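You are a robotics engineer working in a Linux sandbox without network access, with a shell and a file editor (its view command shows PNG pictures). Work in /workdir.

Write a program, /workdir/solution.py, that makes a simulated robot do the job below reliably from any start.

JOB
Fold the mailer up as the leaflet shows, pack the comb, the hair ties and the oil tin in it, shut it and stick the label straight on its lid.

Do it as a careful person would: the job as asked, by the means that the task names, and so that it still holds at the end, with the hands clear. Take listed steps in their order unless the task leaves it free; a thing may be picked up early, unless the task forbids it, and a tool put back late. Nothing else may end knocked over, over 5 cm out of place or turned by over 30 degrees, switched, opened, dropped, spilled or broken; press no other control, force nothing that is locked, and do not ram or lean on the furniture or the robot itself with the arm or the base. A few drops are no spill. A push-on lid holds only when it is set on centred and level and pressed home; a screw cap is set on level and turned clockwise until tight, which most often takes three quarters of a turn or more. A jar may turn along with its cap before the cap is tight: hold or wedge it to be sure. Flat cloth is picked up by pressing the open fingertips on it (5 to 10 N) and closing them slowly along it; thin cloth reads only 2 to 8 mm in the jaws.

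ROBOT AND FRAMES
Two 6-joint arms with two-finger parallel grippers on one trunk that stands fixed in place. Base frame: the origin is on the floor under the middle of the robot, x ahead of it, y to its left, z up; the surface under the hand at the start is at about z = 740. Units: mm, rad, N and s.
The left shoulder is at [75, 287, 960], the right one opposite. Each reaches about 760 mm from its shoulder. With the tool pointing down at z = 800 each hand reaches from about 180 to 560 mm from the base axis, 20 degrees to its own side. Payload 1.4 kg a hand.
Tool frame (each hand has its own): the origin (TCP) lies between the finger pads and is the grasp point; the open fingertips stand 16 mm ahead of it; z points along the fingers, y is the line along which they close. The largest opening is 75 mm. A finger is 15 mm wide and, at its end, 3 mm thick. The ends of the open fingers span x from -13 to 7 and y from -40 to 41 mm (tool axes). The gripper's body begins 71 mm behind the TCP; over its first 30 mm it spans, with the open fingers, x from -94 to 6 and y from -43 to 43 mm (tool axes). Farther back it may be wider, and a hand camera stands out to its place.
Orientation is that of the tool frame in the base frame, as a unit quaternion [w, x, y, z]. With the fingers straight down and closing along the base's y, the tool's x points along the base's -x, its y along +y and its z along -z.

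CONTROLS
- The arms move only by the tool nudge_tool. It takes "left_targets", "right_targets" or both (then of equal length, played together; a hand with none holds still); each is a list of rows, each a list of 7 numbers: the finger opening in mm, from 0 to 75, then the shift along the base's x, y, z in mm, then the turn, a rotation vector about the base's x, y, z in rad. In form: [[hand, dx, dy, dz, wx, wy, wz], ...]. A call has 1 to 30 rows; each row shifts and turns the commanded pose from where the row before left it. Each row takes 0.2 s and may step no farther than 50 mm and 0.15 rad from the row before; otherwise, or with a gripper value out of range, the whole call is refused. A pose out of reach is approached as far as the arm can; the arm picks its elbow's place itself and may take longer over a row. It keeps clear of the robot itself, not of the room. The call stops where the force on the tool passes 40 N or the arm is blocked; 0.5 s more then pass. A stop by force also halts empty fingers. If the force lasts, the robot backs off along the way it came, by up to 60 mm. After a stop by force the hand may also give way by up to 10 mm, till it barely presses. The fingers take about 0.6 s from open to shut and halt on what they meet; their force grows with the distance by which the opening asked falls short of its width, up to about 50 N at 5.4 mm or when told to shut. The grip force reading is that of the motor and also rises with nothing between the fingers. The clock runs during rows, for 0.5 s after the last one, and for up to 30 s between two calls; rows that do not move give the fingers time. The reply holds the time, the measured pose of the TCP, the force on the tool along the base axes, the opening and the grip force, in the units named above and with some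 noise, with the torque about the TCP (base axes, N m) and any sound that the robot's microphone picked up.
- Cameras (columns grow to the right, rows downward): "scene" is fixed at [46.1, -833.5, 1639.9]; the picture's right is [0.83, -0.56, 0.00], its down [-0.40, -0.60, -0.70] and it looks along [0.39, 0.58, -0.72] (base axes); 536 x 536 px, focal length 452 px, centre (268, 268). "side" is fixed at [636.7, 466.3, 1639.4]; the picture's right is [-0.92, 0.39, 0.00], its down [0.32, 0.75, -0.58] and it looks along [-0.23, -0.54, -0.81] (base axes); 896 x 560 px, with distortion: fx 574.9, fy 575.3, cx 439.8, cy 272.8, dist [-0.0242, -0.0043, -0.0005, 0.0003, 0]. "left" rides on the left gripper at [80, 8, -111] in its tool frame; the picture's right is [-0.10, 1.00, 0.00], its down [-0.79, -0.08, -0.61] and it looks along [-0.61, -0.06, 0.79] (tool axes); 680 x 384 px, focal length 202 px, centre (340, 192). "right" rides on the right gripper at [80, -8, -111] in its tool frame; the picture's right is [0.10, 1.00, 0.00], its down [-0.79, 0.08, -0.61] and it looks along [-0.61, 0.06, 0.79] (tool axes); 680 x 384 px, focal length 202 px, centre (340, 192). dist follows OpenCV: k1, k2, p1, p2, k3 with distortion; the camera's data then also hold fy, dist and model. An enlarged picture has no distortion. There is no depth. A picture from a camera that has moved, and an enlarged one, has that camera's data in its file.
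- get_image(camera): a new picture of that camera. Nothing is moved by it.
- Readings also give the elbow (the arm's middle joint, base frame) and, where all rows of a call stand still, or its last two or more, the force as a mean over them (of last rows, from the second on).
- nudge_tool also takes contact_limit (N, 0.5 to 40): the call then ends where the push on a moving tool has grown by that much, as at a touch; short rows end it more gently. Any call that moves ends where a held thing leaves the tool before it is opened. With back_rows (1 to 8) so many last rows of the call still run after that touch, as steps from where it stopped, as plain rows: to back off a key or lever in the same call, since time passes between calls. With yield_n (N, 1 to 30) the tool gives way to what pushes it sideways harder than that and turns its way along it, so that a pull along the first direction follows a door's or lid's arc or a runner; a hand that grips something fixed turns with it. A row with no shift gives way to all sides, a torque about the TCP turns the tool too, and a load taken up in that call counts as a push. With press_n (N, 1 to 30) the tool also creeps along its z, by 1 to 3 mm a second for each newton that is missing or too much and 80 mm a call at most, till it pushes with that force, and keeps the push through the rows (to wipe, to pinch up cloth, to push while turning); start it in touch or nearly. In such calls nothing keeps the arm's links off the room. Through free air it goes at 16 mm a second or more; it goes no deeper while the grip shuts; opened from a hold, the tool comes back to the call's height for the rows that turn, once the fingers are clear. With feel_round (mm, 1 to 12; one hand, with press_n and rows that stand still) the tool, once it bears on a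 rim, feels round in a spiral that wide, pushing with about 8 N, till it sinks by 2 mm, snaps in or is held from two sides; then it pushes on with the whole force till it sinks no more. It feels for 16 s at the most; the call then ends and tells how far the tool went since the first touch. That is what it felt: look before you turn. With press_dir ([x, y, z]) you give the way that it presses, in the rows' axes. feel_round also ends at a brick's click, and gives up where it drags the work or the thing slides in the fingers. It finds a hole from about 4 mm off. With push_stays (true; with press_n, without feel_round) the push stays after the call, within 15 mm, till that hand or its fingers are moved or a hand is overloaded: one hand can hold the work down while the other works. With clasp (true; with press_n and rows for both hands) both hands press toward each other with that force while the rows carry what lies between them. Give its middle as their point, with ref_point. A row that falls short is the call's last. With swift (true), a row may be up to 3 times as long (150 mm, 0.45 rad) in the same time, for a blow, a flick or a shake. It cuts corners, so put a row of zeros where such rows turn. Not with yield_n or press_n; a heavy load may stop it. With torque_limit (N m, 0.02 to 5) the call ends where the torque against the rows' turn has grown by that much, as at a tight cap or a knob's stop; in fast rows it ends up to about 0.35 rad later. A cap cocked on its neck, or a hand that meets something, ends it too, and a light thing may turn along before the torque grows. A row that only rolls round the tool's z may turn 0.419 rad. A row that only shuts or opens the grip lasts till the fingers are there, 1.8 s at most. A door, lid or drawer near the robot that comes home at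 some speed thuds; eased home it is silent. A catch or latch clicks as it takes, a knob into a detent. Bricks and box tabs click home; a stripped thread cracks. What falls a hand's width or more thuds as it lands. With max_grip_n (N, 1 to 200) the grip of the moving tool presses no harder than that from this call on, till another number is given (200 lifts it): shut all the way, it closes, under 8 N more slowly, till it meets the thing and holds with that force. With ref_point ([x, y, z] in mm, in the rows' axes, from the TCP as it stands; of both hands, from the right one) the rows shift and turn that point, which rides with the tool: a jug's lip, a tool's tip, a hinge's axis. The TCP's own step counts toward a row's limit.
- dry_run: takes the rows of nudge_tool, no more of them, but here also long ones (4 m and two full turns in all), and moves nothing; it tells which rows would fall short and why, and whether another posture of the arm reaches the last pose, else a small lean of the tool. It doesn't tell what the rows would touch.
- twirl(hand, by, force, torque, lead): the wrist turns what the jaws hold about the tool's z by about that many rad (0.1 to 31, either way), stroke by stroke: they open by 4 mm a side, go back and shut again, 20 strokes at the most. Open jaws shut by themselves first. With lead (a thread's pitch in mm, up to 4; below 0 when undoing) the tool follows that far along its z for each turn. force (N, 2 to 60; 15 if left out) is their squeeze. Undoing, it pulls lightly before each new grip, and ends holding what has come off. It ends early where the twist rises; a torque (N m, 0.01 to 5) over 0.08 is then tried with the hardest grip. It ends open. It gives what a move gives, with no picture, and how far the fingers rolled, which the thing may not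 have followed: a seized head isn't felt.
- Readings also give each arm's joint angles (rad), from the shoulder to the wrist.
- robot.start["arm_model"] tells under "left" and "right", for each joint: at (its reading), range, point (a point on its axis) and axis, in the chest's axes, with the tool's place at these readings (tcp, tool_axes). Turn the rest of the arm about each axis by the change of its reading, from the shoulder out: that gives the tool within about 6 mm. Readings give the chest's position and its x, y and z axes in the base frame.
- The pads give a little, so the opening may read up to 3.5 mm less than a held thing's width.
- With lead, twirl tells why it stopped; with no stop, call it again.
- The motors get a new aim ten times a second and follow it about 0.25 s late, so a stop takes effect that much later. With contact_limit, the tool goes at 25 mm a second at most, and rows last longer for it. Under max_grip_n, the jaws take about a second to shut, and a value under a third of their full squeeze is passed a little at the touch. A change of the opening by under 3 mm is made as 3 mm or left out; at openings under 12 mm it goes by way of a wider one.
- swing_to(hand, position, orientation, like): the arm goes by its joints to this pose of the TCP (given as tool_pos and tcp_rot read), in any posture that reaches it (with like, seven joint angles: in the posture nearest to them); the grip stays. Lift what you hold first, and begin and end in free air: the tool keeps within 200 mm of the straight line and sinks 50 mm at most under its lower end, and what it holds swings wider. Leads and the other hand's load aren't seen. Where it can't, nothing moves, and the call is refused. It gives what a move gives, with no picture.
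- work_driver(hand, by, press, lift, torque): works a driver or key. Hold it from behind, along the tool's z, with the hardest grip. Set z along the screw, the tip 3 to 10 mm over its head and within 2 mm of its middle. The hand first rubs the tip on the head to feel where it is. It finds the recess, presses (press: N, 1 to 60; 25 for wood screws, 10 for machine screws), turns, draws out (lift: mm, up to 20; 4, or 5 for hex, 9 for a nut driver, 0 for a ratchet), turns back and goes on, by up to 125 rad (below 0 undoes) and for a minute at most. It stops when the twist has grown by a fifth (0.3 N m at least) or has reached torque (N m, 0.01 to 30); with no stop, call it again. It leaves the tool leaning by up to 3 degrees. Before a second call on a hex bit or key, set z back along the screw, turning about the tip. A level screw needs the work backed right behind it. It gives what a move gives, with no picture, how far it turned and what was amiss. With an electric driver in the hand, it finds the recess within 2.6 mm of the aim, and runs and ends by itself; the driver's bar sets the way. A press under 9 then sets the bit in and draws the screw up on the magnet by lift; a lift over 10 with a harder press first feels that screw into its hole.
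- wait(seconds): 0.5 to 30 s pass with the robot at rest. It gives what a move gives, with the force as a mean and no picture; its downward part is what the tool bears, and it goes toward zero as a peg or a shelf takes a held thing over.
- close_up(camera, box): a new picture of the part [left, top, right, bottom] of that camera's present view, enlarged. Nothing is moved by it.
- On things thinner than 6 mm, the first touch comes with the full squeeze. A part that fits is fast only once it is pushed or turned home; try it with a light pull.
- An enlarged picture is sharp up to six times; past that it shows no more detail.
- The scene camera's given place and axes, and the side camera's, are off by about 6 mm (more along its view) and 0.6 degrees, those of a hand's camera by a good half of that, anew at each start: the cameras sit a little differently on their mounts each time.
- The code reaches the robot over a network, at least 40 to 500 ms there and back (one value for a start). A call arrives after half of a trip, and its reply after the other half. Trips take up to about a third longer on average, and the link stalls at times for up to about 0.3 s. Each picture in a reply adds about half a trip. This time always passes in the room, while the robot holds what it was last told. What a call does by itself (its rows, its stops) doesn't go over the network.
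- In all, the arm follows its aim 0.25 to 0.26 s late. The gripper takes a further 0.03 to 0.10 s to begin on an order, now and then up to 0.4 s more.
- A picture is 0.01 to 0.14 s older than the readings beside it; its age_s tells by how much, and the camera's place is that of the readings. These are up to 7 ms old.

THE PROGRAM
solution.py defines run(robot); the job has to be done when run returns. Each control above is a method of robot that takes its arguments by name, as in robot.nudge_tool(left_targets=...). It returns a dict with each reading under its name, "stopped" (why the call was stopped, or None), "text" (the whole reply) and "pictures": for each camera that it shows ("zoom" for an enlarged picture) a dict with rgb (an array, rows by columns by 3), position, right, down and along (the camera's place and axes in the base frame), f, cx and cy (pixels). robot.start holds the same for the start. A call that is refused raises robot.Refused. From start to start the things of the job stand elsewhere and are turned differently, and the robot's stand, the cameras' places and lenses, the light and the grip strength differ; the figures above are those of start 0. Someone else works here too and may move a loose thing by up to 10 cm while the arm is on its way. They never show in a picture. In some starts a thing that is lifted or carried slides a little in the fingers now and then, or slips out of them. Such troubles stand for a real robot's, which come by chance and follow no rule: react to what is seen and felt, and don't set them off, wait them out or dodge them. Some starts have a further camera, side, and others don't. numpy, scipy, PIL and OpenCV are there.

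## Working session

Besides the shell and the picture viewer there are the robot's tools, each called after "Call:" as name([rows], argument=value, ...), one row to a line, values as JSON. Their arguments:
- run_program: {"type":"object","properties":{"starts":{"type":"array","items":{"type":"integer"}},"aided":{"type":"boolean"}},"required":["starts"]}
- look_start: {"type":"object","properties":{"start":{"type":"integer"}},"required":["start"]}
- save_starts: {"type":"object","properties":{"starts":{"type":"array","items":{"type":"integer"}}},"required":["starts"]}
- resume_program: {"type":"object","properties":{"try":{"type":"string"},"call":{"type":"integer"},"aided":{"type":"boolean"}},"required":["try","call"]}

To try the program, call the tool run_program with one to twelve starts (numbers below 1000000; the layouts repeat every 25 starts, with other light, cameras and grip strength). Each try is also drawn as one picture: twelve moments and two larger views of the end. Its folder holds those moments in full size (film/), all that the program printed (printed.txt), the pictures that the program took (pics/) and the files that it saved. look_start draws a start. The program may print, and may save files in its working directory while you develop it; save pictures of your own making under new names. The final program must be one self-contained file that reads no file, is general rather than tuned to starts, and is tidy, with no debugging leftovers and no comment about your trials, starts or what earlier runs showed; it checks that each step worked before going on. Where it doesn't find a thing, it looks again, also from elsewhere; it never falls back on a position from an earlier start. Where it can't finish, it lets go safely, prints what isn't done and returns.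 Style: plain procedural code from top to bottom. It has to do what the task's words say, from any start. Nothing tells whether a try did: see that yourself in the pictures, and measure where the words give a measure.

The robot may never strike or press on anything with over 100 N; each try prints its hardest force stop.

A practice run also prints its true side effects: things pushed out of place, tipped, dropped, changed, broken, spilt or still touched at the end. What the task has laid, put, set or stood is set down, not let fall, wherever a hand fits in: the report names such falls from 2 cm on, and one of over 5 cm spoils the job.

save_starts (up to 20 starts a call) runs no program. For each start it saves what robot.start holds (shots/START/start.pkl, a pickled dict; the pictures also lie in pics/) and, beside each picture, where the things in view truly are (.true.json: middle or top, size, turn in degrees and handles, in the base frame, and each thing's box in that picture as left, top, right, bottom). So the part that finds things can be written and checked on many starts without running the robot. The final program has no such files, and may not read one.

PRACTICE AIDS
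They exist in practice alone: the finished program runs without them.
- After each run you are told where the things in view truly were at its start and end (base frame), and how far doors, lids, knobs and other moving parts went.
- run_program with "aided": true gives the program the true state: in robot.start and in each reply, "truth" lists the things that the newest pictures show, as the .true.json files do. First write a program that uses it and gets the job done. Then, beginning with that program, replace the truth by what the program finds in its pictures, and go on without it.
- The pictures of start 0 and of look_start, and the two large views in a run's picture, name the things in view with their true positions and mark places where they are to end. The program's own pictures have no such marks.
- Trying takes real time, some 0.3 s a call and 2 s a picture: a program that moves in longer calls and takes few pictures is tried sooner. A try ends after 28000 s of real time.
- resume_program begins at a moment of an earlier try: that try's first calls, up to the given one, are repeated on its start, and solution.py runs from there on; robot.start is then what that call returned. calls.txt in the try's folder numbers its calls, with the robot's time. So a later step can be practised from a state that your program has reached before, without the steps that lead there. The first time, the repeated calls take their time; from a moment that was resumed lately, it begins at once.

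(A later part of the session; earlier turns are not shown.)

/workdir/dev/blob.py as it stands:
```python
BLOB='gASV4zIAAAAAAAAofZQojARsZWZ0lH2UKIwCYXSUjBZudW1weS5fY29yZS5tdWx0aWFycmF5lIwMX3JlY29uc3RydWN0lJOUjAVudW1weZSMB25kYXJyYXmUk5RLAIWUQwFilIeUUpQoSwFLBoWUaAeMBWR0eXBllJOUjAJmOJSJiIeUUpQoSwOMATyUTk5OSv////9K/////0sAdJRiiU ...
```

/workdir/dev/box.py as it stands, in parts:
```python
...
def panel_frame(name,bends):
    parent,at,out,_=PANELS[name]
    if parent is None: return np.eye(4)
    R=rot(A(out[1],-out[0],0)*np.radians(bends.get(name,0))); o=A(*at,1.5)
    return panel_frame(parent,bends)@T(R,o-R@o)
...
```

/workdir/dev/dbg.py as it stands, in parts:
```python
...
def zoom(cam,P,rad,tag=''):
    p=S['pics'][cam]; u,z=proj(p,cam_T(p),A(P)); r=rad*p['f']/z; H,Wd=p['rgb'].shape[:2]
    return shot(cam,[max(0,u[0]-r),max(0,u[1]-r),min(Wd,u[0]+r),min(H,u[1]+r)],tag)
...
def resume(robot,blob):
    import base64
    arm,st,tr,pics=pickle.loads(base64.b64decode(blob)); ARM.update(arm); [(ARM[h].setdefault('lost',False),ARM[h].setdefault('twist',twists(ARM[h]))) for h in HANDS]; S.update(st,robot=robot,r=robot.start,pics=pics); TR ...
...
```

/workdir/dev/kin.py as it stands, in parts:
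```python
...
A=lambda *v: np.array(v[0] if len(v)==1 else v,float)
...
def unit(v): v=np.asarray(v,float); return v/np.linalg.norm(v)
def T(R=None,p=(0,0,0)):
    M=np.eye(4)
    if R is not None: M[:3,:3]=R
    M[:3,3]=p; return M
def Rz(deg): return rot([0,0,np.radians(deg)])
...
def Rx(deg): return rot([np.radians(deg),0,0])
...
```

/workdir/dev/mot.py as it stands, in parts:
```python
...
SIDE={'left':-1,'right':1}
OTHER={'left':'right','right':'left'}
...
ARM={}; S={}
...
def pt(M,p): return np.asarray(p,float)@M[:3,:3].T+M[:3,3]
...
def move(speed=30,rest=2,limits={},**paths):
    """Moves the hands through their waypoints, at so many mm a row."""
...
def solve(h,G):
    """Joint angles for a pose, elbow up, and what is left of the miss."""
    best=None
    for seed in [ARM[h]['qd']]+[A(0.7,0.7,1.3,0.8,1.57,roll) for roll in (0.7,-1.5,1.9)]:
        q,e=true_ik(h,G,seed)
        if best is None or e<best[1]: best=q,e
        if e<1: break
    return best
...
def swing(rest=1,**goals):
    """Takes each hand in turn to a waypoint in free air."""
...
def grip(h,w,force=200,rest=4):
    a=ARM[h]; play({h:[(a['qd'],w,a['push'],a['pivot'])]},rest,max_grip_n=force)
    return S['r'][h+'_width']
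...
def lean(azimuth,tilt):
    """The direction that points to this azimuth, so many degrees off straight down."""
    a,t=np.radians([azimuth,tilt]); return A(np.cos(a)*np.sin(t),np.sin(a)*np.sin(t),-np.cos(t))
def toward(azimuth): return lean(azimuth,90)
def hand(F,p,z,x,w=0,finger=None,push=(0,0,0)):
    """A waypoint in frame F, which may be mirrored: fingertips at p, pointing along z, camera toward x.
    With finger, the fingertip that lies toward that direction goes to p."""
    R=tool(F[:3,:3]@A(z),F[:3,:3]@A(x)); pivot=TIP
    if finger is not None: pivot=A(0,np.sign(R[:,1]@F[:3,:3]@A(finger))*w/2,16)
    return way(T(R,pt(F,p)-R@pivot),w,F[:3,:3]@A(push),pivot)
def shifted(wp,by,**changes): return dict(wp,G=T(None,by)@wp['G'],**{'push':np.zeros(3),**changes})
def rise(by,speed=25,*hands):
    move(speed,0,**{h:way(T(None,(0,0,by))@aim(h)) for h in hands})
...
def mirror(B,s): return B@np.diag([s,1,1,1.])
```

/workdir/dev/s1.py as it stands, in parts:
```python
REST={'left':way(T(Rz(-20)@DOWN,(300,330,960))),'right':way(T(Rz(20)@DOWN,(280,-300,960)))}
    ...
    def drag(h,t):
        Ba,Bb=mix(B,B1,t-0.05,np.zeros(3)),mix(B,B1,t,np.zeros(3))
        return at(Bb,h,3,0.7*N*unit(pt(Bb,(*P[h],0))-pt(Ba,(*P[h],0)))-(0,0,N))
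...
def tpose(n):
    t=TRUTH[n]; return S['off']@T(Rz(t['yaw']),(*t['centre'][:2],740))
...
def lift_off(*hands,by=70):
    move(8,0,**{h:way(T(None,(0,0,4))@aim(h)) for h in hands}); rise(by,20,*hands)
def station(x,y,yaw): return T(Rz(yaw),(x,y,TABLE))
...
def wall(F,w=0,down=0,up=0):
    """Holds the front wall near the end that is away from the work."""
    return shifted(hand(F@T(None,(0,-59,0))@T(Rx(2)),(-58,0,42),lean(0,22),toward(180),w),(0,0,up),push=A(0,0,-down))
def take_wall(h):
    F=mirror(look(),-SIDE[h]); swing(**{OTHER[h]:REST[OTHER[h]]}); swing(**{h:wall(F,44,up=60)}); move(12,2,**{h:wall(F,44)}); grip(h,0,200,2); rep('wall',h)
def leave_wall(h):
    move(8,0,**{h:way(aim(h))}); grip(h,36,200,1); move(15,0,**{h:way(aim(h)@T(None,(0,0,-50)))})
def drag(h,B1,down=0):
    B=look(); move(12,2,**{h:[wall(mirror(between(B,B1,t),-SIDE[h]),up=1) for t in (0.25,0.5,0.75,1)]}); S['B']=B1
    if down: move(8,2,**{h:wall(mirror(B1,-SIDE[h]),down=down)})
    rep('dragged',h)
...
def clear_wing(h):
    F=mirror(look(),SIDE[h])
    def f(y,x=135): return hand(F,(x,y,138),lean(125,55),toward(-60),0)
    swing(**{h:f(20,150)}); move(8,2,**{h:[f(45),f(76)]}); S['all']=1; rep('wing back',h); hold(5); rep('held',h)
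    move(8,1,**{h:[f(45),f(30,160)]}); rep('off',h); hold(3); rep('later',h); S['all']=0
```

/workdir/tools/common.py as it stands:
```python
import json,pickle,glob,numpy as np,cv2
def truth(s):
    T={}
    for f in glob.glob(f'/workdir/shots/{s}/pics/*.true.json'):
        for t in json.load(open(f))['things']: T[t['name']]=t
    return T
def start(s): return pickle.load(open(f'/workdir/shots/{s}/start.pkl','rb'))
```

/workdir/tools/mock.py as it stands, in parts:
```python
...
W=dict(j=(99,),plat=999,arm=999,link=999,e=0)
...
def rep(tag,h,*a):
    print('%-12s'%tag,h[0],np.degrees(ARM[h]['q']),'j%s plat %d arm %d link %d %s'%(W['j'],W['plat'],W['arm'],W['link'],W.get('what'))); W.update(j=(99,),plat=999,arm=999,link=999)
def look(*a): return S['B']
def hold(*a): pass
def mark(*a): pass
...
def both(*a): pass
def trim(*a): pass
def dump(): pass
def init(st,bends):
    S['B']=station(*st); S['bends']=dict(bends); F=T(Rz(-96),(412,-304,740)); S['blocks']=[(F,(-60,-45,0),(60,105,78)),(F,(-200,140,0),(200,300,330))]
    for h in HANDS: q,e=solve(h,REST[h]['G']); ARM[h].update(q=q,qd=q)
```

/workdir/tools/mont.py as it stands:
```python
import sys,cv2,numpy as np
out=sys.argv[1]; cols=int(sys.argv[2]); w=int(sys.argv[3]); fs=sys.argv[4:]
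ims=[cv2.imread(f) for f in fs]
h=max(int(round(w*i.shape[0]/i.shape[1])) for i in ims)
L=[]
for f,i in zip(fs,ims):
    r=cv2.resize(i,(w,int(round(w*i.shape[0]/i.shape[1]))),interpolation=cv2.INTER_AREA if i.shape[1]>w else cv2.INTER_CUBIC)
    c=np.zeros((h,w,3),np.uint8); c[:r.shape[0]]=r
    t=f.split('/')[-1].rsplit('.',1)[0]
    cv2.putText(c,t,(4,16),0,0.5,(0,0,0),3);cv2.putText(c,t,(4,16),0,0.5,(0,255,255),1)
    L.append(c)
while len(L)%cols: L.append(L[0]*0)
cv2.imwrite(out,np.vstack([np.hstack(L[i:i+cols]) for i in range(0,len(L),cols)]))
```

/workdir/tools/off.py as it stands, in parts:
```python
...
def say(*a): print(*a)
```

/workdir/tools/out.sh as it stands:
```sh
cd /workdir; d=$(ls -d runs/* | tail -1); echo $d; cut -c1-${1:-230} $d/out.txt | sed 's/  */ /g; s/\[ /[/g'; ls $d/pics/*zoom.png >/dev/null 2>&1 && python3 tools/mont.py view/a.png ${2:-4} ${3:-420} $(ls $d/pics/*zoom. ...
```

Call:
resume_program(try="057_start22", call=236, aided=true)

```text
start 22: the program ran to its end; ended at 727 s after 47 calls; force stops 0; side effects: none; picture: runs/059_start22/film.png
truly, at the start (base frame, mm): mailer middle [313.0, -4.0, 741.0], turned -68.0 degrees; comb middle [619.0, 320.0, 748.0], turned 14.0 degrees; mailer inside top [317.0, -2.0, 743.0], turned -68.0 degrees; hair ties middle [435.0, 397.0, 748.0], turned 43.0 degrees; oil tin middle [360.0, 240.0, 749.0], turned -49.0 degrees; label middle [412.0, -304.0, 815.0], turned -96.0 degrees; mailer front wall middle [228.0, -37.0, 741.0], turned to 0.0 degrees (shut 90.0, open 0.0); mailer left inner wall middle [239.0, 184.0, 741.0], turned to 0.0 degrees (shut 90.0, open 0.0); mailer left back ear middle [352.0, 142.0, 741.0], turned to 0.0 degrees (shut 90.0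, open 0.0); mailer left wall top middle [252.0, 152.0, 741.0], turned to 0.0 degrees (shut 90.0, open 0.0); mailer right front ear middle [274.0, -149.0, 741.0], turned to -0.0 degrees (shut 90.0, open 0.0); mailer left outer wall middle [265.0, 118.0, 741.0], turned to -0.0 degrees (shut 90.0, open 0.0); mailer left front ear middle [185.0, 76.0, 741.0], turned to -0.0 degrees (shut 90.0, open 0.0); mailer right outer wall middle [362.0, -125.0, 741.0], turned to -0.0 degrees (shut 90.0, open 0.0); mailer left lid wing middle [442.0, 167.0, 741.0], turned to 0.0 degrees (shut 90.0, open 0.0); mailer back wall middle [399.0, 30.0, 741.0], turned to -0.0 degrees (shut 90.0, open 0.0)
truly, at the end (base frame, mm): mailer middle [363.0, -82.0, 741.0], turned -91.0 degrees; comb middle [494.0, 479.0, 748.0], turned 19.0 degrees; mailer inside top [367.0, -82.0, 743.0], turned -91.0 degrees; hair ties middle [332.0, 512.0, 748.0], turned 29.0 degrees; oil tin middle [222.0, 462.0, 749.0], turned -8.0 degrees; label middle [412.0, -304.0, 815.0], turned -96.0 degrees; mailer right lid wing middle [422.0, -194.0, 864.0], turned to 0.8 degrees (shut 90.0, open 0.0); mailer right wall top middle [361.0, -177.0, 806.0], turned to 92.6 degrees (shut 90.0, open 0.0); mailer right outer wall middle [361.0, -180.0, 774.0], turned to 89.6 degrees (shut 90.0, open 0.0); mailer right inner wall middle [361.0, -173.0, 774.0], turned to 86.8 degrees (shut 90.0, open 0.0); mailer right back ear middle [394.0, -178.0, 773.0], turned to 89.5 degrees (shut 90.0, open 0.0); label feeder middle [454.0, -308.0, 777.0], turned -96.0 degrees; mailer tuck flap middle [428.0, -83.0, 950.0], turned to 0.0 degrees (shut 90.0, open 0.0); mailer lid middle [425.0, -83.0, 864.0], turned to -1.1 degrees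 (shut 90.0, open 0.0); mailer front wall middle [304.0, -81.0, 774.0], turned to 88.9 degrees (shut 90.0, open 0.0); mailer back wall middle [423.0, -83.0, 774.0], turned to 89.3 degrees (shut 90.0, open 0.0)
truly, parts that move: mailer front wall turns from 90 (shut) to 0 (open) degrees: 0 at the start, 0 to 88.9 on the way, 88.9 at the end; mailer left inner wall turns from 90 (shut) to 0 (open) degrees: 0 at the start, 0 to 111.1 on the way, 86 at the end; mailer left back ear turns from 90 (shut) to 0 (open) degrees: 0 at the start, 0 to 90.1 on the way, 89.5 at the end; mailer left wall top turns from 90 (shut) to 0 (open) degrees: 0 at the start, 0 to 99.8 on the way, 93.3 at the end; mailer right front ear turns from 90 (shut) to 0 (open) degrees: -0 at the start, -0 to -0 on the way, -0 at the end; mailer left outer wall turns from 90 (shut) to 0 (open) degrees: -0 at the start, -0 to 90.4 on the way, 89.6 at the end; mailer left front ear turns from 90 (shut) to 0 (open) degrees: -0 at the start, -0 to 90.1 on the way, 89.5 at the end; mailer right outer wall turns from 90 (shut) to 0 (open) degrees: -0 at the start, -0 to 89.6 on the way, 89.6 at the end
```

```bash
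cd /workdir; tools/out.sh 260 4 500 | sed 's/ rbe.90//; s/ rfe.90//; s/ riw.8.//; s/ row.90//; s/ rwt.9.//'
```

```text
runs/059_start22
238/635 wing back l [-134 71 135] e [1 -5 -3] F [0 -4 -1] w 0.0 44 o [4 -3 -3] B [0 0 0] bw=88 fw=88 lbe=88 lfe=88 llw=-7 low=0.4 lid=-5
239/640 held l [-134 71 134] e [1 -5 -4] F [-1 -4 0] w 0.0 44 o [4 -3 -3] B [0 0 0] bw=88 fw=88 lbe=88 lfe=88 llw=-7 low=0.4 lid=-5
240/643 off l [-159 32 141] e [1 3 3] F [2 1 0] w 0.0 44 o [4 -3 -3] B [0 0 0] bw=88 fw=88 lbe=88 lfe=88 low~0.4 lid~-5
241/647 later l [-159 32 140] e [1 2 2] F [2 1 0] w 0.0 44 o [4 -3 -3] B [0 0 0] bw=88 fw=88 lbe=88 lfe=88 low~0.4 lid~-5
242/648 tipped r [68 -62 46] e [3 -2 -2] F [-1 1 -1] w 2.5 57 o [1 2 2] B [5 -1 -1] fw=88 lbe=88 lfe=88 low=0.4
244/654 under l [-220 -22 20] e [1 2 2] F [-1 0 2] w 12.1 0 o [3 -2 -2] B [5 -2 -1] bw=88 fw=88 lfe=88 low=0.4
245/656 down l [-221 -22 18] e [-1 2 0] F [-1 2 1] w 11.9 0 o [5 -4 -3] B [5 -2 -1] bw=88 fw=88 lfe=88 liw=5 low=10 lwt=6
246/658 curl 20 25 l [-207 -24 54] e [-2 0 0] F [0 0 -3] w 11.9 0 o [4 -3 -3] B [0 0 0] bw=88 fw=88 lbe=88 lfe=88 liw=11 low=22 lwt=12
247/661 curl 35 45 l [-172 -21 89] e [0 3 2] F [-2 1 -2] w 11.9 0 o [4 -3 -3] B [0 0 0] fw=89 lbe=88 lfe=88 liw=8 low=48 lwt=9
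248/663 curl 50 60 l [-139 -22 102] e [1 1 2] F [-2 -2 0] w 25.7 0 o [5 -3 -3] B [0 0 0] fw=89 lbe=88 lfe=88 liw=6 low=72 lwt=6
249/666 curl 65 70 l [-123 -24 103] e [0 1 2] F [-4 -2 1] w 60.1 0 o [5 -3 -3] B [0 0 0] fw=89 lbe=90 lfe=90 liw=6 low=90 lwt=7
250/668 curl 78 85 l [-106 -25 89] e [-5 1 1] F [-4 -2 3] w 74.5 0 o [5 -3 -3] B [0 0 0] fw=89 lbe=90 lfe=90 liw=13 low=90 lwt=47
251/670 curl 86 105 l [-98 -26 63] e [-10 0 -2] F [-4 -1 3] w 74.5 0 o [4 -2 -2] B [0 0 0] fw=89 lbe=90 lfe=90 liw=9 low=90 lwt=95
252/671 curl 88 122 l [-94 -26 49] e [-10 0 0] F [0 0 5] w 65.5 0 o [4 -2 -2] B [0 0 0] fw=89 lbe=89 lfe=89 liw=27 low=89 lwt=98
252/671 MARK Ll
253/673 a l [-78 -21 50] e [0 -1 2] F [-3 -4 1] w 45.2 1 o [4 -3 -2] B [0 0 0] fw=89 lbe=90 lfe=90 liw=22 low=90 lwt=95
254/675 STOPPED stopped in row 5 (left hand): the held thing left the tool; the commanded pose is now the measured one
255/677 w32 z48 l [-84 -21 48] e [0 -1 0] F [0 -1 5] w 31.5 1 o [4 -2 -2] B [0 0 0] fw=89 lbe=90 lfe=90 liw=30 low=90 lwt=100
256/678 w29 z41 l [-86 -21 39] e [0 -1 -2] F [-1 -1 6] w 28.8 2 o [4 -3 -2] B [0 0 0] fw=89 lbe=90 lfe=90 liw=45 low=90 lwt=100
257/680 w26 z34 l [-87 -21 32] e [0 -1 -2] F [0 0 5] w 26.1 1 o [3 -3 -2] B [0 0 0] fw=89 lbe=90 lfe=90 liw=55 low=90 lwt=100
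258/682 w23 z28 l [-89 -21 28] e [0 -1 0] F [1 -1 12] w 23.2 7 o [4 -3 -2] B [0 0 0] fw=89 lbe=90 lfe=90 liw=61 low=90 lwt=99
259/683 w20 z23 l [-88 -21 29] e [2 -1 6] F [0 -2 14] w 22.0 22 o [4 -3 -2] B [0 0 0] fw=89 lbe=90 lfe=90 liw=67 low=90 lwt=94
260/685 w17 z19 l [-89 -21 29] e [3 -1 10] F [-3 -2 16] w 20.7 33 o [4 -3 -2] B [0 0 0] fw=89 lbe=90 lfe=90 liw=72 low=90 lwt=90
261/687 w14 z15 l [-91 -22 28] e [2 -2 13] F [-2 -2 19] w 17.5 28 o [4 -3 -2] B [0 0 0] fw=89 lbe=90 lfe=90 liw=88 low=90 lwt=80
262/688 w14 z9 l [-91 -21 28] e [2 -1 19] F [-4 -4 22] w 17.3 27 o [4 -3 -2] B [0 0 0] fw=89 lbe=90 lfe=90 liw=88 low=90 lwt=79
263/690 squeezed l [-92 -23 27] e [1 -3 18] F [-7 -6 22] w 14.4 57 o [4 -2 -2] B [0 0 0] fw=89 lbe=90 lfe=90 liw=97 low=90 lwt=74
264/692 eased l [-92 -23 4] e [1 -3 -5] F [-1 0 8] w 15.7 14 o [3 -3 -2] B [0 0 0] bw=88 fw=89 lbe=90 lfe=90 liw=104 low=90 lwt=70
265/694 squeezed l [-94 -22 4] e [-1 -2 -5] F [0 -1 7] w 8.5 44 o [4 -3 -2] B [0 0 0] bw=88 fw=89 lbe=90 lfe=90 liw=111 low=90 lwt=69
266/695 eased l [-96 -22 4] e [-3 -2 -5] F [1 -1 6] w 14.4 0 o [4 -3 -2] B [0 0 0] bw=88 fw=89 lbe=90 lfe=90 liw=101 low=90 lwt=79
268/698 open l [-94 -20 15] e [-1 0 1] F [0 0 -1] w 30.4 0 o [4 -3 -2] B [0 0 0] bw=88 fw=89 lbe=90 lfe=90 liw=100 low=90 lwt=80
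272/705 SOUND heard: click, click []
272/705 TEXT ["left hand out of reach, approached as far as the arm can: row 7 (row 7: the arm would meet the robot's body; short by 26.0 mm and 0.087 rad)", 'heard: click, click']
273/706 pressed l [-93 -21 67] e [-2 -1 -1] F [0 -2 11] w 0.0 43 o [4 -3 -2] B [0 0 0] fw=88 lbe=90 lfe=90 liw=86 low=90 lwt=94
275/712 off l [-77 1 124] e [14 21 14] F [-1 -1 -3] w 0.0 44 o [4 -3 -2] B [0 0 0] fw=89 lbe=90 lfe=90 liw=86 low=90 lwt=93
283/726 MARK K
```

```bash
cd /workdir
sed -n 1,40p tools/geo.py; python3 - <<'E'
import json,glob
S=set()
for s in range(25):
    for f in glob.glob(f'shots/{s}/pics/*.true.json')+glob.glob(f'shots/{s}/*.true.json'):
        d=json.load(open(f)); d=d if isinstance(d,list) else d.get('things',d)
        for t in d:
            if t['name'] in('comb','hair ties','oil tin','label','mailer inside','label feeder','mailer'): S.add((t['name'],str(t.get('size'))))
print(sorted(S))
E
```

```text
import sys; sys.path.insert(0,'/workdir/tools')
from common import *
for f in ('kin','vis0','box'): exec(open(f'/workdir/dev/{f}.py').read())
np.set_printoptions(suppress=True,linewidth=200,precision=0)
ST=start(22); ARMS={h:make_arm(ST,h) for h in('left','right')}
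def hand_pts(w,h):
    P=[]
    for d in (0,6,11,18,25,33,42,50,58,64):
        t=np.interp(d,[0,11,25,42,64],[2.5,4,8,17,31]); x0=np.interp(d,[0,45,55,66],[-5,-43,-58,-94])
        for s in(1,-1):
            for x in np.linspace(x0,6,2+int((6-x0)/15)):
                for y in (0,t): P.append((x,s*min(w/2+y,max(43,w/2+8)),16-d,0,d))
    for x in np.linspace(-94,6,6):
        for y in np.linspace(-45,45,5):
            for z in(-52,-85): P.append((x,y,z,0,16-z))
    for z in range(-95,-190,-18): P.append((-44,0,z,31,16-z))
    for x in range(-10,70,12): P.append((x,0,-115,6,130))
    P.append((82,8 if h=='left' else -8,-116,19,130))
    return A(P)
def arm_pts(h,q,w):
    M,P,X=fk(ARMS[h],q,True); H=hand_pts(w,h); out=[np.c_[H[:,:3]@M[:3,:3].T+M[:3,3],H[:,3:]]]
    c=(M@[-44,0,-166.6,1])[:3]; u=X[4]*np.sign(X[4]@(P[4]-c))
    L=[(*(c+u*k),34,200) for k in(45,62)]+[(*(P[3]+(c+u*40-P[3])*k),34,250) for k in(0,.4)]
    L+=[(*(P[2]+(P[3]-P[2])*k),32,300) for k in np.linspace(0,1,8)]+[(*(P[1]+(P[2]-P[1])*k),36,400) for k in np.linspace(.3,1,6)]
    return np.vstack(out+[A(L)])
GRID={}
for n,(_,_,_,poly) in PANELS.items():
    m=np.ones((1000,1000),np.uint8); cv2.fillPoly(m,[np.int32(np.round(poly+500))],0); GRID[n]=cv2.distanceTransform(m,cv2.DIST_L2,5)
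def d_box(P,B,bends,dmin=15,skip=()):
    P=P[P[:,4]>=dmin]; best=(999,None,0)
    for n in PANELS:
        if n in skip: continue
        M=B@panel_frame(n,bends); L=(P[:,:3]-M[:3,3])@M[:3,:3]; i=np.clip(np.int32(np.round(L[:,:2]+500)),0,999)
        d=np.hypot(GRID[n][i[:,1],i[:,0]],L[:,2]-1.5)-1.5-P[:,3]; k=d.argmin()
        if d[k]<best[0]: best=(round(float(d[k])),n,int(P[k,4]))
    return best
def d_plat(P):
    P=P[P[:,4]<400]; e=np.maximum(np.c_[P[:,0]-157,P[:,2]-845],0); return (np.linalg.norm(e,axis=1)-P[:,3]).min()
def d_arms(P,Q): return (np.linalg.norm(P[:,None,:3]-Q[None,:,:3],axis=2)-P[:,None,3]-Q[None,:,3]).min()
def solve(h,G,q=None):
[('comb', '[125.0, 40.0, 16.0]'), ('hair ties', '[75.0, 48.0, 16.0]'), ('label', '[60.0, 80.0, 0.0]'), ('label feeder', '[120.0, 118.0, 75.0]'), ('mailer', '[196.0, 118.0, 3.0]'), ('mailer inside', '[152.0, 91.0]'), ('oil tin', '[52.0, 52.0, 18.0]')]
```

```bash
cd /workdir; python3 - <<'E'
from PIL import Image
a=Image.open('start0/pics/000_scene.png'); b=Image.open('start0/pics/000_left.png'); print(a.size,b.size)
c=Image.new('RGB',(1400,700)); c.paste(a.resize((700,700)),(0,0)); c.paste(b,(710,0)); c.save('view/a.png')
E
```

```text
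(536, 536) (680, 384)
```

View /workdir/view/a.png

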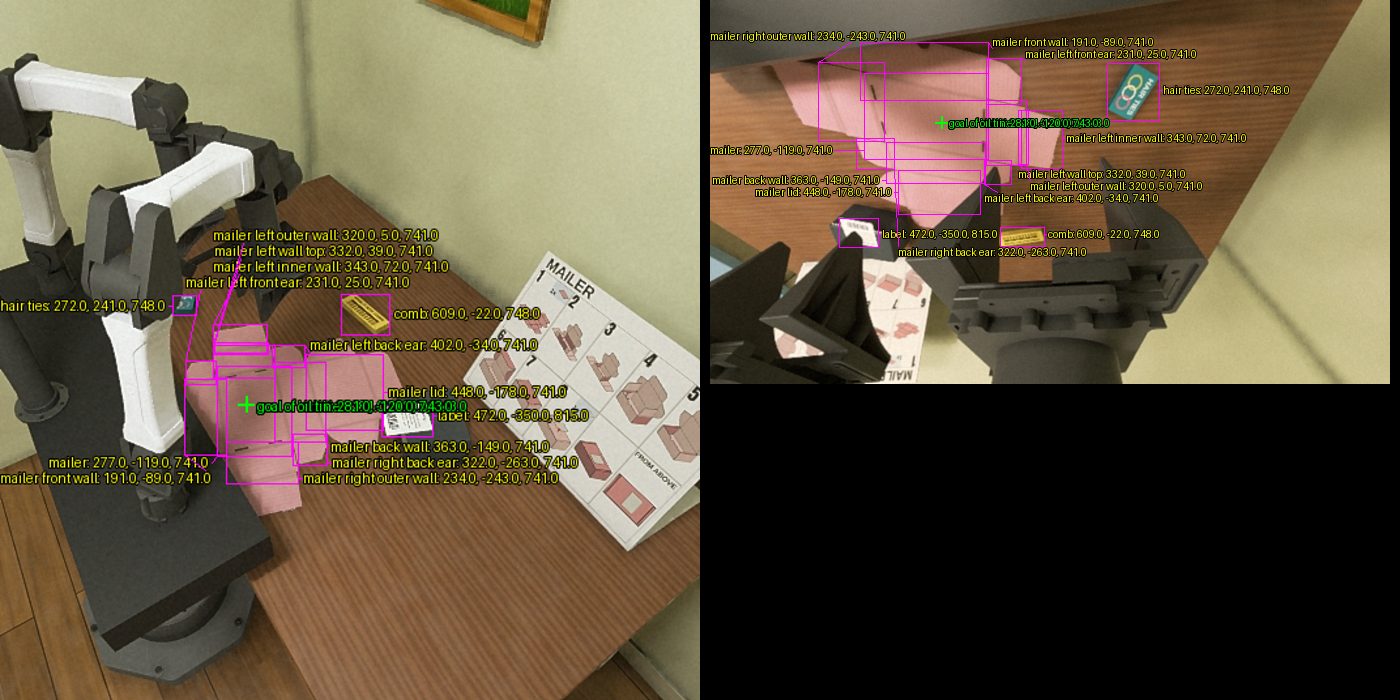

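```bash
cd /workdir; cat > dev/s2.py <<'E'
GOODS={'comb':(40,(0,3),0),'hair ties':(48,(-32,-13),5),'oil tin':(52,(42,-14),6)}
def pick(n):
    h='left'; F=tpose(n); radial=np.degrees(np.arctan2(F[1,3]-300,F[0,3]-60))
    if n=='oil tin': F=T(Rz(radial),F[:3,3])
    elif F[:3,0]@toward(radial)<0: F=F@T(Rz(180))
    g=hand(F,(2,0,7),lean(0,28),toward(180),75)
    swing(left=shifted(g,(0,0,80))); move(12,3,left=g); trim(h); grip(h,0,15,6); rep('got '+n,h); rise(70,20,h)
def pack(n):
    h='left'; width,(x,y),roll=GOODS[n]; pick(n); B=look()
    def at(y,z,roll,w=None,push=0): return dict(hand(B,(x+2,y,z),Rx(-roll)@lean(0,28),toward(180),push=(0,0,-push)),w=w)
    swing(left=at(-5,130,0)); move(12,1,left=[at(-5,80,0),at(y,40,roll)]); move(5,2,left=[at(y,12,roll),at(y,10,roll,push=2)]); rep('set',h)
    grip(h,width+7,200,2); rep('open',h); move(6,1,left=at(y,32,roll))
    if n=='comb':
        move(8,3,left=at(-26,32,8,0)); move(6,1,left=at(-26,11,8)); move(5,2,left=[at(-16,11,4),at(17,11,-10)]); rep('pushed',h); move(8,0,left=at(5,25,-5))
    move(15,0,left=[at(-5,80,0),at(-5,130,0)]); t=np.linalg.inv(look())@tpose(n); say(n,t[:2,3],np.degrees(np.arctan2(t[1,0],t[0,0])),TRUTH[n]['centre'])
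UP={'front':90,'back':90,'lid':-1}
def crease(h,name,p,z,x,top,seconds):
    """Pinches a panel and bends it about its crease."""
    F=mirror(look(),SIDE[h])
    def f(a,w=0,out=0): return hand(F@panel_frame(name,{**UP,name:a}),A(*p,1.5)-unit(z)*out,z,x,w)
    swing(**{h:f(0,44,55)}); move(10,2,**{h:f(0,44)}); grip(h,0,200,2); rep('pinch',h)
    move(9,2,**{h:[f(a) for a in np.linspace(0,top,8)[1:]]}); rep('bent',h); hold(seconds); rep('held',h)
    move(12,1,**{h:[f(a) for a in np.linspace(top,0.58*top,4)[1:]]}); grip(h,30,200,1); move(14,0,**{h:f(0.58*top,30,55)}); rep('off',h)
def fold_wing(h):
    name='wing',1; crease(h,name,(125,193),(-.87,-.5,0),(0,-1,0),100,5); F=mirror(look(),SIDE[h])
    def f(a,w,out=0,force=0):
        M=panel_frame(name,{**UP,name:a})
        return hand(F,pt(M,(131,188,-1))+(out,0,0),lean(180,68),toward(0),w,(0,-1,0),M[:3,2]*force)
    swing(**{h:f(55,60,45)}); move(10,1,**{h:f(55,60,8)}); rep('at',h)
    for a,w,force in ((70,60,1),(90,60,2),(110,58,2.5),(130,50,3),(145,42,3)): move(6,1,**{h:f(a,w,0,force)}); rep('sweep %d'%a,h)
    move(3,3,dict(max_grip_n=9),**{h:[f(160,24,0,1),dict(f(172,10),w=0)]}); rep('flat',h); hold(3); rep('held',h); hold(2); rep('held',h)
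    move(8,1,dict(max_grip_n=200),**{h:[f(150,40),f(125,54),f(100,60),f(85,60,10),f(85,60,50)]}); S['bends']['wing',SIDE[h]]=95; rep('off',h)
def strip(h,F,y,z,force=0): return hand(F,(91,y,z),Rx(15)@lean(180,35),toward(-65),0,push=(0,0,-force))
def shut(h):
    o=OTHER[h]; F=mirror(look(),SIDE[o])
    swing(**{o:strip(o,F,-32,120)}); move(8,2,**{o:strip(o,F,-32,76)}); move(3,2,**{o:[strip(o,F,-32,70,1),strip(o,F,-32,68,12)]}); rep('anchor',o)
    F=mirror(look(),SIDE[h])
    def f(lid,flap,a,over,off,force,down=0):
        bends={**UP,'lid':lid,'flap':flap}; L=panel_frame('lid',bends); M=panel_frame('flap',bends)
        rear=pt(L,(25,238.6-a,-over)); front=pt(M,(25,270.6,-off)); y=unit(rear-front)
        return hand(F,front,np.cross(y,(1,0,0))*.94-(.34,0,0),(1,0,0),min(75,np.linalg.norm(rear-front)),-y,M[:3,2]*force-(0,0,down))
    swing(**{h:shifted(f(0,55,10,25,8,0),(0,0,40))}); move(10,1,**{h:f(0,55,10,25,4,0)}); rep('at',h)
    for k in ((18,64,15,18,0,1),(34,76,22,12,0,2),(46,95,28,8,0,3.5),(52,116,30,6,0,6),(60,118,30,5,0,6),(68,114,30,2,0,5.5)): move(4,2,**{h:f(*k)}); rep('shut %d %d'%k[:2],h)
    mark('in')
    for k in ((72,102,30,0,14,0,1),(82,95,30,0,30,0,2)): move(4,2,**{h:f(*k)}); rep('shut %d %d'%k[:2],h)
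    move(8,0,**{o:[strip(o,F@np.diag([-1.,1,1,1]),-32,70),shifted(strip(o,F@np.diag([-1.,1,1,1]),-32,110),-F[:3,0]*30)]})
    move(4,2,**{h:[f(90,90,30,0,34,0,3),f(90,90,30,0,34,0,12)]}); rep('home',h); hold(8); rep('held',h)
    lift_off(h); rep('off',h); hold(8); rep('later',h)
E
cat > dev/e13.py <<'E'
def steps():
    take_wall('right'); drag('right',station(360,40,-42)); leave_wall('right'); swing(right=REST['right'])
    for n in GOODS: pack(n)
    zoom('side',pt(S['B'],(0,0,30)),130); mark('P')
    take_wall('left'); drag('left',station(365,70,-90),14); fold_wing('right'); leave_wall('left'); mark('W')
    take_wall('right'); drag('right',station(365,-60,-85),14); fold_wing('left'); mark('W2')
    crease('left','flap',(58,275),(-.77,-.64,0),(1,0,0),105,5); S['bends']['flap']=60; mark('F')
    swing(left=REST['left']); drag('right',station(360,30,-55)); leave_wall('right'); shut('left'); swing(**REST); both()
def run(robot):
    resume(robot,BLOB); steps(); dump()
E
cat > tools/t14.py <<'E'
from mock import *
import mock
mock.shot=mock.zoom=lambda *a:0
mock.TRUTH={'comb':dict(centre=(494,479,0),yaw=19),'hair ties':dict(centre=(332,512,0),yaw=29),'oil tin':dict(centre=(222,462,0),yaw=0)}; S['off']=np.eye(4)
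init((363,-82,-91),{'front':89,'back':90,**{(n,s):90 for s in (1,-1) for n in ('back ear','front ear','outer','top','inner')}})
S['r']['text']=''
exec(open('/workdir/dev/s2.py').read()+open('/workdir/dev/e13.py').read(),mock.__dict__); mock.steps()
E
cd tools; cat off.py; python3 t14.py 2>&1 | cut -c1-150
```

```text
import sys; sys.path.insert(0,'/workdir/tools')
from common import *
for f in ('kin','vis0','box','mot','cal22'): exec(open(f'/workdir/dev/{f}.py').read())
np.set_printoptions(suppress=True,linewidth=200,precision=1)
class R_: start=start(22)
setup(R_)
for h in HANDS: ARM[h]['cal']=A(CAL[h])
def say(*a): print(*a)
wall         r [ 28.  13. 136.  21.  72. -56.] j(18, 'r', 4) plat 94 arm 342 link 36 motor/flap
dragged      r [  35.   38.   96.   52.   68. -102.] j(16, 'r', 6) plat 99 arm 264 link -34 motor/flap
got comb     l [-21.  42. 102.   8.  89.  -6.] j(14, 'r', 4) plat 141 arm 264 link 29 motor/flap
set          l [ 42.  30. 122.  -1.  89.  -3.] j(53, 'l', 3) plat 86 arm 160 link 16 cam/('outer', -1)
open         l [ 42.  30. 122.  -1.  89.  -3.] j(53, 'l', 3) plat 86 arm 237 link 16 cam/('outer', -1)
pushed       l [ 45.  30. 122.  -1.  99.  -5.] j(53, 'l', 3) plat 74 arm 222 link 15 cam/('outer', -1)
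comb [-194.  416.] 61.00000000000001 (494, 479, 0)
got hair ties l [-38.  23. 136.  -7.  86. -12.] j(39, 'l', 3) plat 30 arm 188 link 19 cam/('outer', -1)
set          l [ 42.  26. 131.  -5.  84.  -1.] j(40, 'l', 3) plat 30 arm 218 link 21 motor/flap
open         l [ 42.  26. 131.  -5.  84.  -1.] j(44, 'l', 3) plat 56 arm 257 link 21 motor/flap
hair ties [-337.  332.] 71.00000000000001 (332, 512, 0)
got oil tin  l [-43.   5. 164. -17.  91.  -3.] j(11, 'l', 3) plat -22 arm 200 link 21 motor/flap
set          l [ 42.  37. 110.   4.  83.  -1.] j(13, 'l', 3) plat -22 arm 169 link -6 cam/('top', -1)
open         l [ 42.  37. 110.   4.  83.  -1.] j(65, 'l', 3) plat 111 arm 217 link -6 cam/('top', -1)
oil tin [-385.  221.] 42.00000000000001 (222, 462, 0)
wall         l [ 55.  19. 127.  12.  95.   7.] j(48, 'l', 3) plat 16 arm 185 link -1 cam/('top', -1)
dragged      l [ 33.  14. 134.  18.  72. -59.] j(39, 'l', 3) plat 21 arm 212 link -29 motor/flap
pinch        r [ 15.  26. 108.  23.  33. -57.] j(17, 'r', 4) plat 152 arm 139 link 33 cam/block
bent         r [ 56.  22. 114.  16. 142.  53.] j(33, 'r', 3) plat 57 arm 32 link 34 cam/block
held         r [ 56.  22. 114.  16. 142.  53.] j(99,) plat 999 arm 999 link 999 cam/block
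off          r [ 41.  -9. 149. -16.  99.   8.] j(26, 'r', 3) plat 57 arm 39 link 71 cam/front
at           r [ 13.  26. 116.   9.  26. -53.] j(22, 'r', 5) plat 52 arm 65 link -3 cam/block
sweep 70     r [ 16.  26. 117.   3.  28. -48.] j(25, 'r', 5) plat 209 arm 113 link 26 cam/block
sweep 90     r [ 19.  26. 118.  -1.  29. -44.] j(26, 'r', 5) plat 205 arm 99 link 22 body/('wing', 1)
sweep 110    r [ 21.  27. 117.  -4.  31. -41.] j(28, 'r', 5) plat 207 arm 87 link 12 body/('wing', 1)
sweep 130    r [ 22.  28. 116.  -6.  32. -38.] j(29, 'r', 5) plat 212 arm 80 link 5 body/('wing', 1)
sweep 145    r [ 23.  29. 114.  -6.  32. -37.] j(30, 'r', 5) plat 220 arm 79 link 3 body/('wing', 1)
flat         r [ 24.  30. 113.  -7.  33. -36.] j(31, 'r', 5) plat 224 arm 91 link 3 body/('wing', 1)
held         r [ 24.  30. 113.  -7.  33. -36.] j(99,) plat 999 arm 999 link 999 body/('wing', 1)
held         r [ 24.  30. 113.  -7.  33. -36.] j(99,) plat 999 arm 999 link 999 body/('wing', 1)
off          r [ 11.  25. 118.  14.  25. -59.] j(23, 'r', 5) plat 206 arm 73 link 3 body/('wing', 1)
wall         r [ 49.  29. 112.  24.  77. -37.] j(17, 'l', 4) plat 94 arm 147 link 23 cam/block
dragged      r [ 30.  16. 132.  24.  71. -61.] j(43, 'r', 3) plat 98 arm 209 link 29 motor/('wing', 1)
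pinch        l [ 17.  20. 117.  11.  35. -55.] j(21, 'l', 4) plat 166 arm 136 link 50 body/('wing', -1)
bent         l [ 60.  22. 112.  21. 145.  58.] j(29, 'l', 3) plat 47 arm 28 link 50 body/('wing', -1)
held         l [ 60.  22. 112.  21. 145.  58.] j(99,) plat 999 arm 999 link 999 body/('wing', -1)
off          l [ 47. -13. 150. -16. 105.   9.] j(25, 'l', 3) plat 47 arm 41 link 76 cam/front
at           l [ 15.  21. 125.  -5.  28. -50.] j(23, 'l', 5) plat 50 arm 109 link 49 body/('wing', -1)
sweep 70     l [ 18.  21. 126. -10.  30. -45.] j(27, 'l', 5) plat 195 arm 110 link 34 body/('wing', -1)
sweep 90     l [ 21.  21. 126. -14.  32. -41.] j(29, 'l', 5) plat 192 arm 95 link 24 body/('wing', -1)
sweep 110    l [ 23.  22. 125. -16.  34. -38.] j(31, 'l', 5) plat 194 arm 82 link 14 body/('wing', -1)
sweep 130    l [ 25.  24. 123. -18.  35. -36.] j(32, 'l', 5) plat 201 arm 75 link 8 body/('wing', -1)
sweep 145    l [ 26.  25. 122. -18.  36. -36.] j(33, 'l', 5) plat 209 arm 74 link 5 body/('wing', -1)
flat         l [ 27.  26. 120. -18.  36. -34.] j(34, 'l', 5) plat 212 arm 85 link 5 body/('wing', -1)
held         l [ 27.  26. 120. -18.  36. -34.] j(99,) plat 999 arm 999 link 999 body/('wing', -1)
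held         l [ 27.  26. 120. -18.  36. -34.] j(99,) plat 999 arm 999 link 999 body/('wing', -1)
off          l [ 12.  18. 127.  -0.  27. -55.] j(25, 'l', 5) plat 188 arm 67 link 5 body/('wing', -1)
pinch        l [ 29.  20.  92.  35.  49. -47.] j(28, 'l', 5) plat 208 arm 87 link 59 body/flap
IK short left 74.33048173665544 [373.  11. 922.] [ 53.  34. 156. -86.  96. -91.]
```

```bash
cd /workdir; sed -i "s/'hair ties':(48,(-32,-13),5),'oil tin':(52,(42,-14),6)/'hair ties':(48,(30,-13),5),'oil tin':(52,(-42,-14),6)/; s/lean(0,28)/lean(0,24)/g; s/F=T(Rz(radial),F\[:3,3\])/F=T(Rz(radial+40),F[:3,3])/" dev/s2.py
sed -i "s/(58,275),(-.77,-.64,0),(1,0,0),105,5/(62,272),(-.92,-.38,0),(0,-1,0),95,6/; s/S\['bends'\]\['flap'\]=60/S['bends']['flap']=53/" dev/e13.py
cd tools; python3 t14.py 2>&1 | cut -c1-150 | sed -n '3,15p;42,80p'
```

```text
got comb     l [-21.  44.  96.  16.  89.  -6.] j(14, 'r', 4) plat 141 arm 264 link 29 motor/flap
set          l [ 42.  32. 117.   6.  89.  -3.] j(56, 'l', 4) plat 91 arm 192 link 16 cam/('outer', -1)
open         l [ 42.  32. 117.   6.  89.  -3.] j(58, 'l', 3) plat 91 arm 229 link 16 cam/('outer', -1)
pushed       l [ 45.  32. 117.   6.  99.  -5.] j(58, 'l', 3) plat 79 arm 213 link 16 cam/('outer', -1)
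comb [-194.  416.] 61.00000000000001 (494, 479, 0)
got hair ties l [-37.  25. 132.  -0.  87. -12.] j(43, 'l', 3) plat 35 arm 148 link 21 cam/('top', -1)
set          l [ 42.  37. 109.  10.  84.  -1.] j(44, 'l', 3) plat 36 arm 167 link 2 cam/('top', -1)
open         l [ 42.  37. 109.  10.  84.  -1.] j(66, 'l', 3) plat 107 arm 214 link 2 cam/('top', -1)
hair ties [-337.  332.] 71.00000000000001 (332, 512, 0)
got oil tin  l [-38.   8. 155.  -1. 108.  41.] j(20, 'l', 3) plat 0 arm 154 link 8 cam/('top', -1)
set          l [ 42.  26. 129.   1.  83.  -1.] j(21, 'l', 3) plat 13 arm 218 link 18 motor/flap
open         l [ 42.  26. 129.   1.  83.  -1.] j(46, 'l', 3) plat 54 arm 256 link 18 motor/flap
oil tin [-385.  221.] 42.00000000000001 (222, 462, 0)
sweep 130    l [ 25.  24. 123. -18.  35. -36.] j(32, 'l', 5) plat 201 arm 75 link 8 body/('wing', -1)
sweep 145    l [ 26.  25. 122. -18.  36. -36.] j(33, 'l', 5) plat 209 arm 74 link 5 body/('wing', -1)
flat         l [ 27.  26. 120. -18.  36. -34.] j(34, 'l', 5) plat 212 arm 85 link 5 body/('wing', -1)
held         l [ 27.  26. 120. -18.  36. -34.] j(99,) plat 999 arm 999 link 999 body/('wing', -1)
held         l [ 27.  26. 120. -18.  36. -34.] j(99,) plat 999 arm 999 link 999 body/('wing', -1)
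off          l [ 12.  18. 127.  -0.  27. -55.] j(25, 'l', 5) plat 188 arm 67 link 5 body/('wing', -1)
pinch        l [ 24.  16. 111.   5.  34. -38.] j(25, 'l', 5) plat 203 arm 92 link 59 body/flap
IK short left 15.624742651829115 [380.  18. 928.] [ 39.  26. 156. -86.  65. -84.]
```

```bash
cd /workdir/tools; cat > t18.py <<'E'
from mock import *
import mock
mock.say=mock.rep=lambda *a:0
exec(open('/workdir/dev/s2.py').read(),mock.__dict__)
def trial(st,fn):
    init(st,{'front':89,'back':90,('wing',1):95,('wing',-1):95,**{(n,s):90 for s in (1,-1) for n in ('back ear','front ear','outer','top','inner')}})
    F=mirror(S['B'],-1); q,e=solve('right',wall(F)['G']); ARM['right'].update(q=q,qd=q,w=3)
    def sw(rest=1,**g):
        for h,goal in g.items():
            q,e=solve(h,goal['G'])
            if e>3: raise SystemExit
            ARM[h].update(q=q,qd=q)
    mock.swing=sw; W.update(j=(99,),plat=999,arm=999,link=999)
    try: fn()
    except SystemExit: return 'X'
    return '%s p%d a%d l%d %s'%(W['j'],W['plat'],W['arm'],W['link'],W['what'])
if __name__=='__main__':
  for st in ((365,-60,-85),(400,-80,-85),(400,-80,-70),(400,-60,-55),(400,-80,-100)):
    for t in (45,60,75):
        print(st,t,[trial(st,lambda:mock.crease('left','flap',(60,272),(-np.sin(np.radians(t)),-np.cos(np.radians(t)),0),(0,-1,0),top,6))[:38] for top in (70,85)])
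E
python3 t18.py
```

```text
(365, -60, -85) 45 ["(25, 'l', 3) p129 a62 l58 body/flap", "(2, 'l', 4) p68 a43 l58 body/flap"]
(365, -60, -85) 60 ["(21, 'l', 3) p118 a81 l56 body/flap", 'X']
(365, -60, -85) 75 ["(11, 'l', 4) p110 a88 l59 body/flap", 'X']
(400, -80, -85) 45 ["(33, 'l', 4) p139 a62 l57 body/flap", "(7, 'l', 4) p77 a43 l57 body/flap"]
(400, -80, -85) 60 ["(25, 'l', 4) p131 a81 l56 body/flap", "(2, 'l', 4) p82 a69 l56 body/flap"]
(400, -80, -85) 75 ["(16, 'l', 4) p129 a88 l58 body/flap", "(2, 'l', 4) p97 a81 l58 body/flap"]
(400, -80, -70) 45 ["(37, 'l', 3) p130 a63 l58 body/flap", "(11, 'l', 4) p71 a44 l58 body/flap"]
(400, -80, -70) 60 ["(25, 'l', 4) p118 a82 l56 body/flap", "(2, 'l', 4) p67 a70 l56 body/flap"]
(400, -80, -70) 75 ["(11, 'l', 4) p104 a88 l59 body/flap", 'X']
(400, -60, -55) 45 ["(39, 'l', 5) p121 a63 l58 body/flap", "(18, 'l', 4) p72 a45 l58 body/flap"]
(400, -60, -55) 60 ["(28, 'l', 4) p111 a82 l57 body/flap", "(4, 'l', 4) p64 a71 l57 body/flap"]
(400, -60, -55) 75 ["(10, 'l', 4) p93 a89 l59 body/flap", 'X']
(400, -80, -100) 45 ['X', 'X']
(400, -80, -100) 60 ["(21, 'l', 4) p159 a78 l55 body/flap", "(7, 'l', 4) p113 a68 l55 body/flap"]
(400, -80, -100) 75 ["(14, 'l', 5) p172 a84 l58 body/flap", "(9, 'l', 4) p142 a81 l58 body/flap"]
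```

```bash
cd /workdir/tools; cat > t19.py <<'E'
from t18 import *
def sh():
    q,e=solve('right',REST['right']['G']); ARM['right'].update(q=q,qd=q); S['bends']['flap']=50; mock.shut('left')
for st in ((390,-60,-55),(390,-20,-55),(390,-40,-45),(380,20,-48),(380,-20,-65)):
    print(st,[trial(st,lambda:mock.crease('left','flap',(55,274),(-np.sin(np.radians(t)),-np.cos(np.radians(t)),0),(1,-1,0),88,6))[:40] for t in (25,35,45)],'\n   shut',trial(st,sh))
E
python3 t19.py
```

```text
(390, -60, -55) ["(10, 'l', 5) p67 a4 l67 body/flap", "(20, 'l', 5) p62 a21 l63 body/flap", "(11, 'l', 4) p58 a38 l59 body/flap"] 
   shut X
(390, -20, -55) ["(12, 'l', 5) p67 a4 l67 body/flap", "(14, 'l', 4) p62 a21 l63 body/flap", "(5, 'l', 4) p57 a38 l59 body/flap"] 
   shut X
(390, -40, -45) ["(2, 'l', 5) p70 a5 l67 body/flap", "(9, 'l', 5) p62 a21 l64 body/flap", "(17, 'l', 4) p58 a39 l59 body/flap"] 
   shut (5, 'r', 4) p46 a48 l-34 motor/block
(380, 20, -48) ["(6, 'l', 5) p64 a4 l67 body/flap", "(15, 'l', 5) p58 a21 l63 body/flap", "(3, 'l', 4) p55 a39 l59 body/flap"] 
   shut (8, 'l', 4) p39 a61 l-27 motor/block
(380, -20, -65) ["(15, 'l', 4) p63 a3 l67 body/flap", "(6, 'l', 4) p59 a20 l63 body/flap", 'X'] 
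   shut X
```

```bash
cd /workdir; sed -i "s/Rx(15)@lean(180,35),toward(-65)/Rx(35)@lean(180,33),toward(-90)/" dev/s2.py; cd tools; cat > t19.py <<'E'
from t18 import *
def sh():
    q,e=solve('right',REST['right']['G']); ARM['right'].update(q=q,qd=q); S['bends']['flap']=50; mock.shut('left')
for st in ((390,-60,-55),(390,-40,-52),(390,-20,-55),(390,-40,-45),(380,20,-48),(380,-20,-65)):
    print(st,'shut',trial(st,sh))
mock.rep=rep; print(trial((390,-40,-52),sh))
E
python3 t19.py | cut -c1-150
```

```text
(390, -60, -55) shut X
(390, -40, -52) shut X
(390, -20, -55) shut X
(390, -40, -45) shut (14, 'l', 4) p46 a64 l-34 motor/block
(380, 20, -48) shut (8, 'l', 4) p39 a64 l-6 motor/block
(380, -20, -65) shut X
anchor       r [  6.  37. 103.  32.  44. -14.] j(42, 'r', 5) plat 168 arm 408 link 11 motor/block
X
```

```bash
cd /workdir; sed -i "s/\*.94-(.34,0,0)/*.8-(.6,0,0)/" dev/s2.py; cd tools; cat > t19.py <<'E'
from t18 import *
def sh():
    q,e=solve('right',REST['right']['G']); ARM['right'].update(q=q,qd=q); S['bends']['flap']=50; mock.shut('left')
for st in ((390,-60,-55),(390,-20,-55),(380,20,-48),(370,40,-55),(360,40,-42),(360,40,-65),(370,60,-50)):
    print(st,'shut',trial(st,sh))
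mock.rep=rep; print(trial((365,40,-50),sh))
E
python3 t19.py | cut -c1-150
```

```text
(390, -60, -55) shut (38, 'l', 4) p47 a95 l-1 motor/block
(390, -20, -55) shut (34, 'l', 4) p47 a95 l4 motor/block
(380, 20, -48) shut (41, 'l', 4) p27 a95 l-6 motor/block
(370, 40, -55) shut (28, 'l', 4) p27 a95 l22 body/flap
(360, 40, -42) shut (41, 'r', 4) p0 a96 l-5 motor/block
(360, 40, -65) shut (14, 'l', 4) p36 a94 l22 body/flap
(370, 60, -50) shut (32, 'l', 4) p19 a95 l18 motor/block
anchor       r [ 18.  36. 106.  20.  47.  -1.] j(45, 'r', 5) plat 151 arm 324 link 44 motor/block
at           l [ 15.  19. 100.  43.  44. -20.] j(36, 'l', 4) plat 189 arm 145 link 77 cam/lid
shut 18 64   l [ 28.   5. 116.  27.  64. -14.] j(44, 'l', 5) plat 153 arm 130 link 44 body/flap
shut 34 76   l [ 40.   2. 125.  17.  81. -11.] j(50, 'l', 3) plat 117 arm 120 link 23 body/flap
shut 46 95   l [ 50.   3. 131.   8.  99. -11.] j(44, 'l', 3) plat 87 arm 113 link 23 body/flap
shut 52 116  l [ 58.   7. 134.   1. 115. -13.] j(41, 'l', 3) plat 68 arm 105 link 39 body/flap
shut 60 118  l [ 63.  12. 135.  -4. 124. -14.] j(40, 'l', 3) plat 50 arm 103 link 64 body/flap
shut 68 114  l [ 66.  16. 135.  -8. 129. -14.] j(40, 'l', 3) plat 35 arm 99 link 76 cam/('outer', -1)
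shut 72 102  l [ 62.  13. 135.  -5. 115.  -9.] j(40, 'l', 3) plat 35 arm 98 link 73 body/('wing', -1)
shut 82 95   l [ 63.  16. 136.  -8. 115.  -7.] j(39, 'l', 3) plat 21 arm 95 link 66 cam/('outer', -1)
home         l [ 65.  20. 136. -11. 119.  -7.] j(39, 'l', 3) plat 14 arm 95 link 20 motor/block
held         l [ 65.  20. 136. -11. 119.  -7.] j(99,) plat 999 arm 999 link 999 motor/block
off          l [ 65.   7. 130.   7. 119.  -7.] j(39, 'l', 3) plat 14 arm 124 link 60 cam/('outer', -1)
later        l [ 65.   7. 130.   7. 119.  -7.] j(99,) plat 999 arm 999 link 999 cam/('outer', -1)
(99,) p999 a999 l999 cam/('outer', -1)
```

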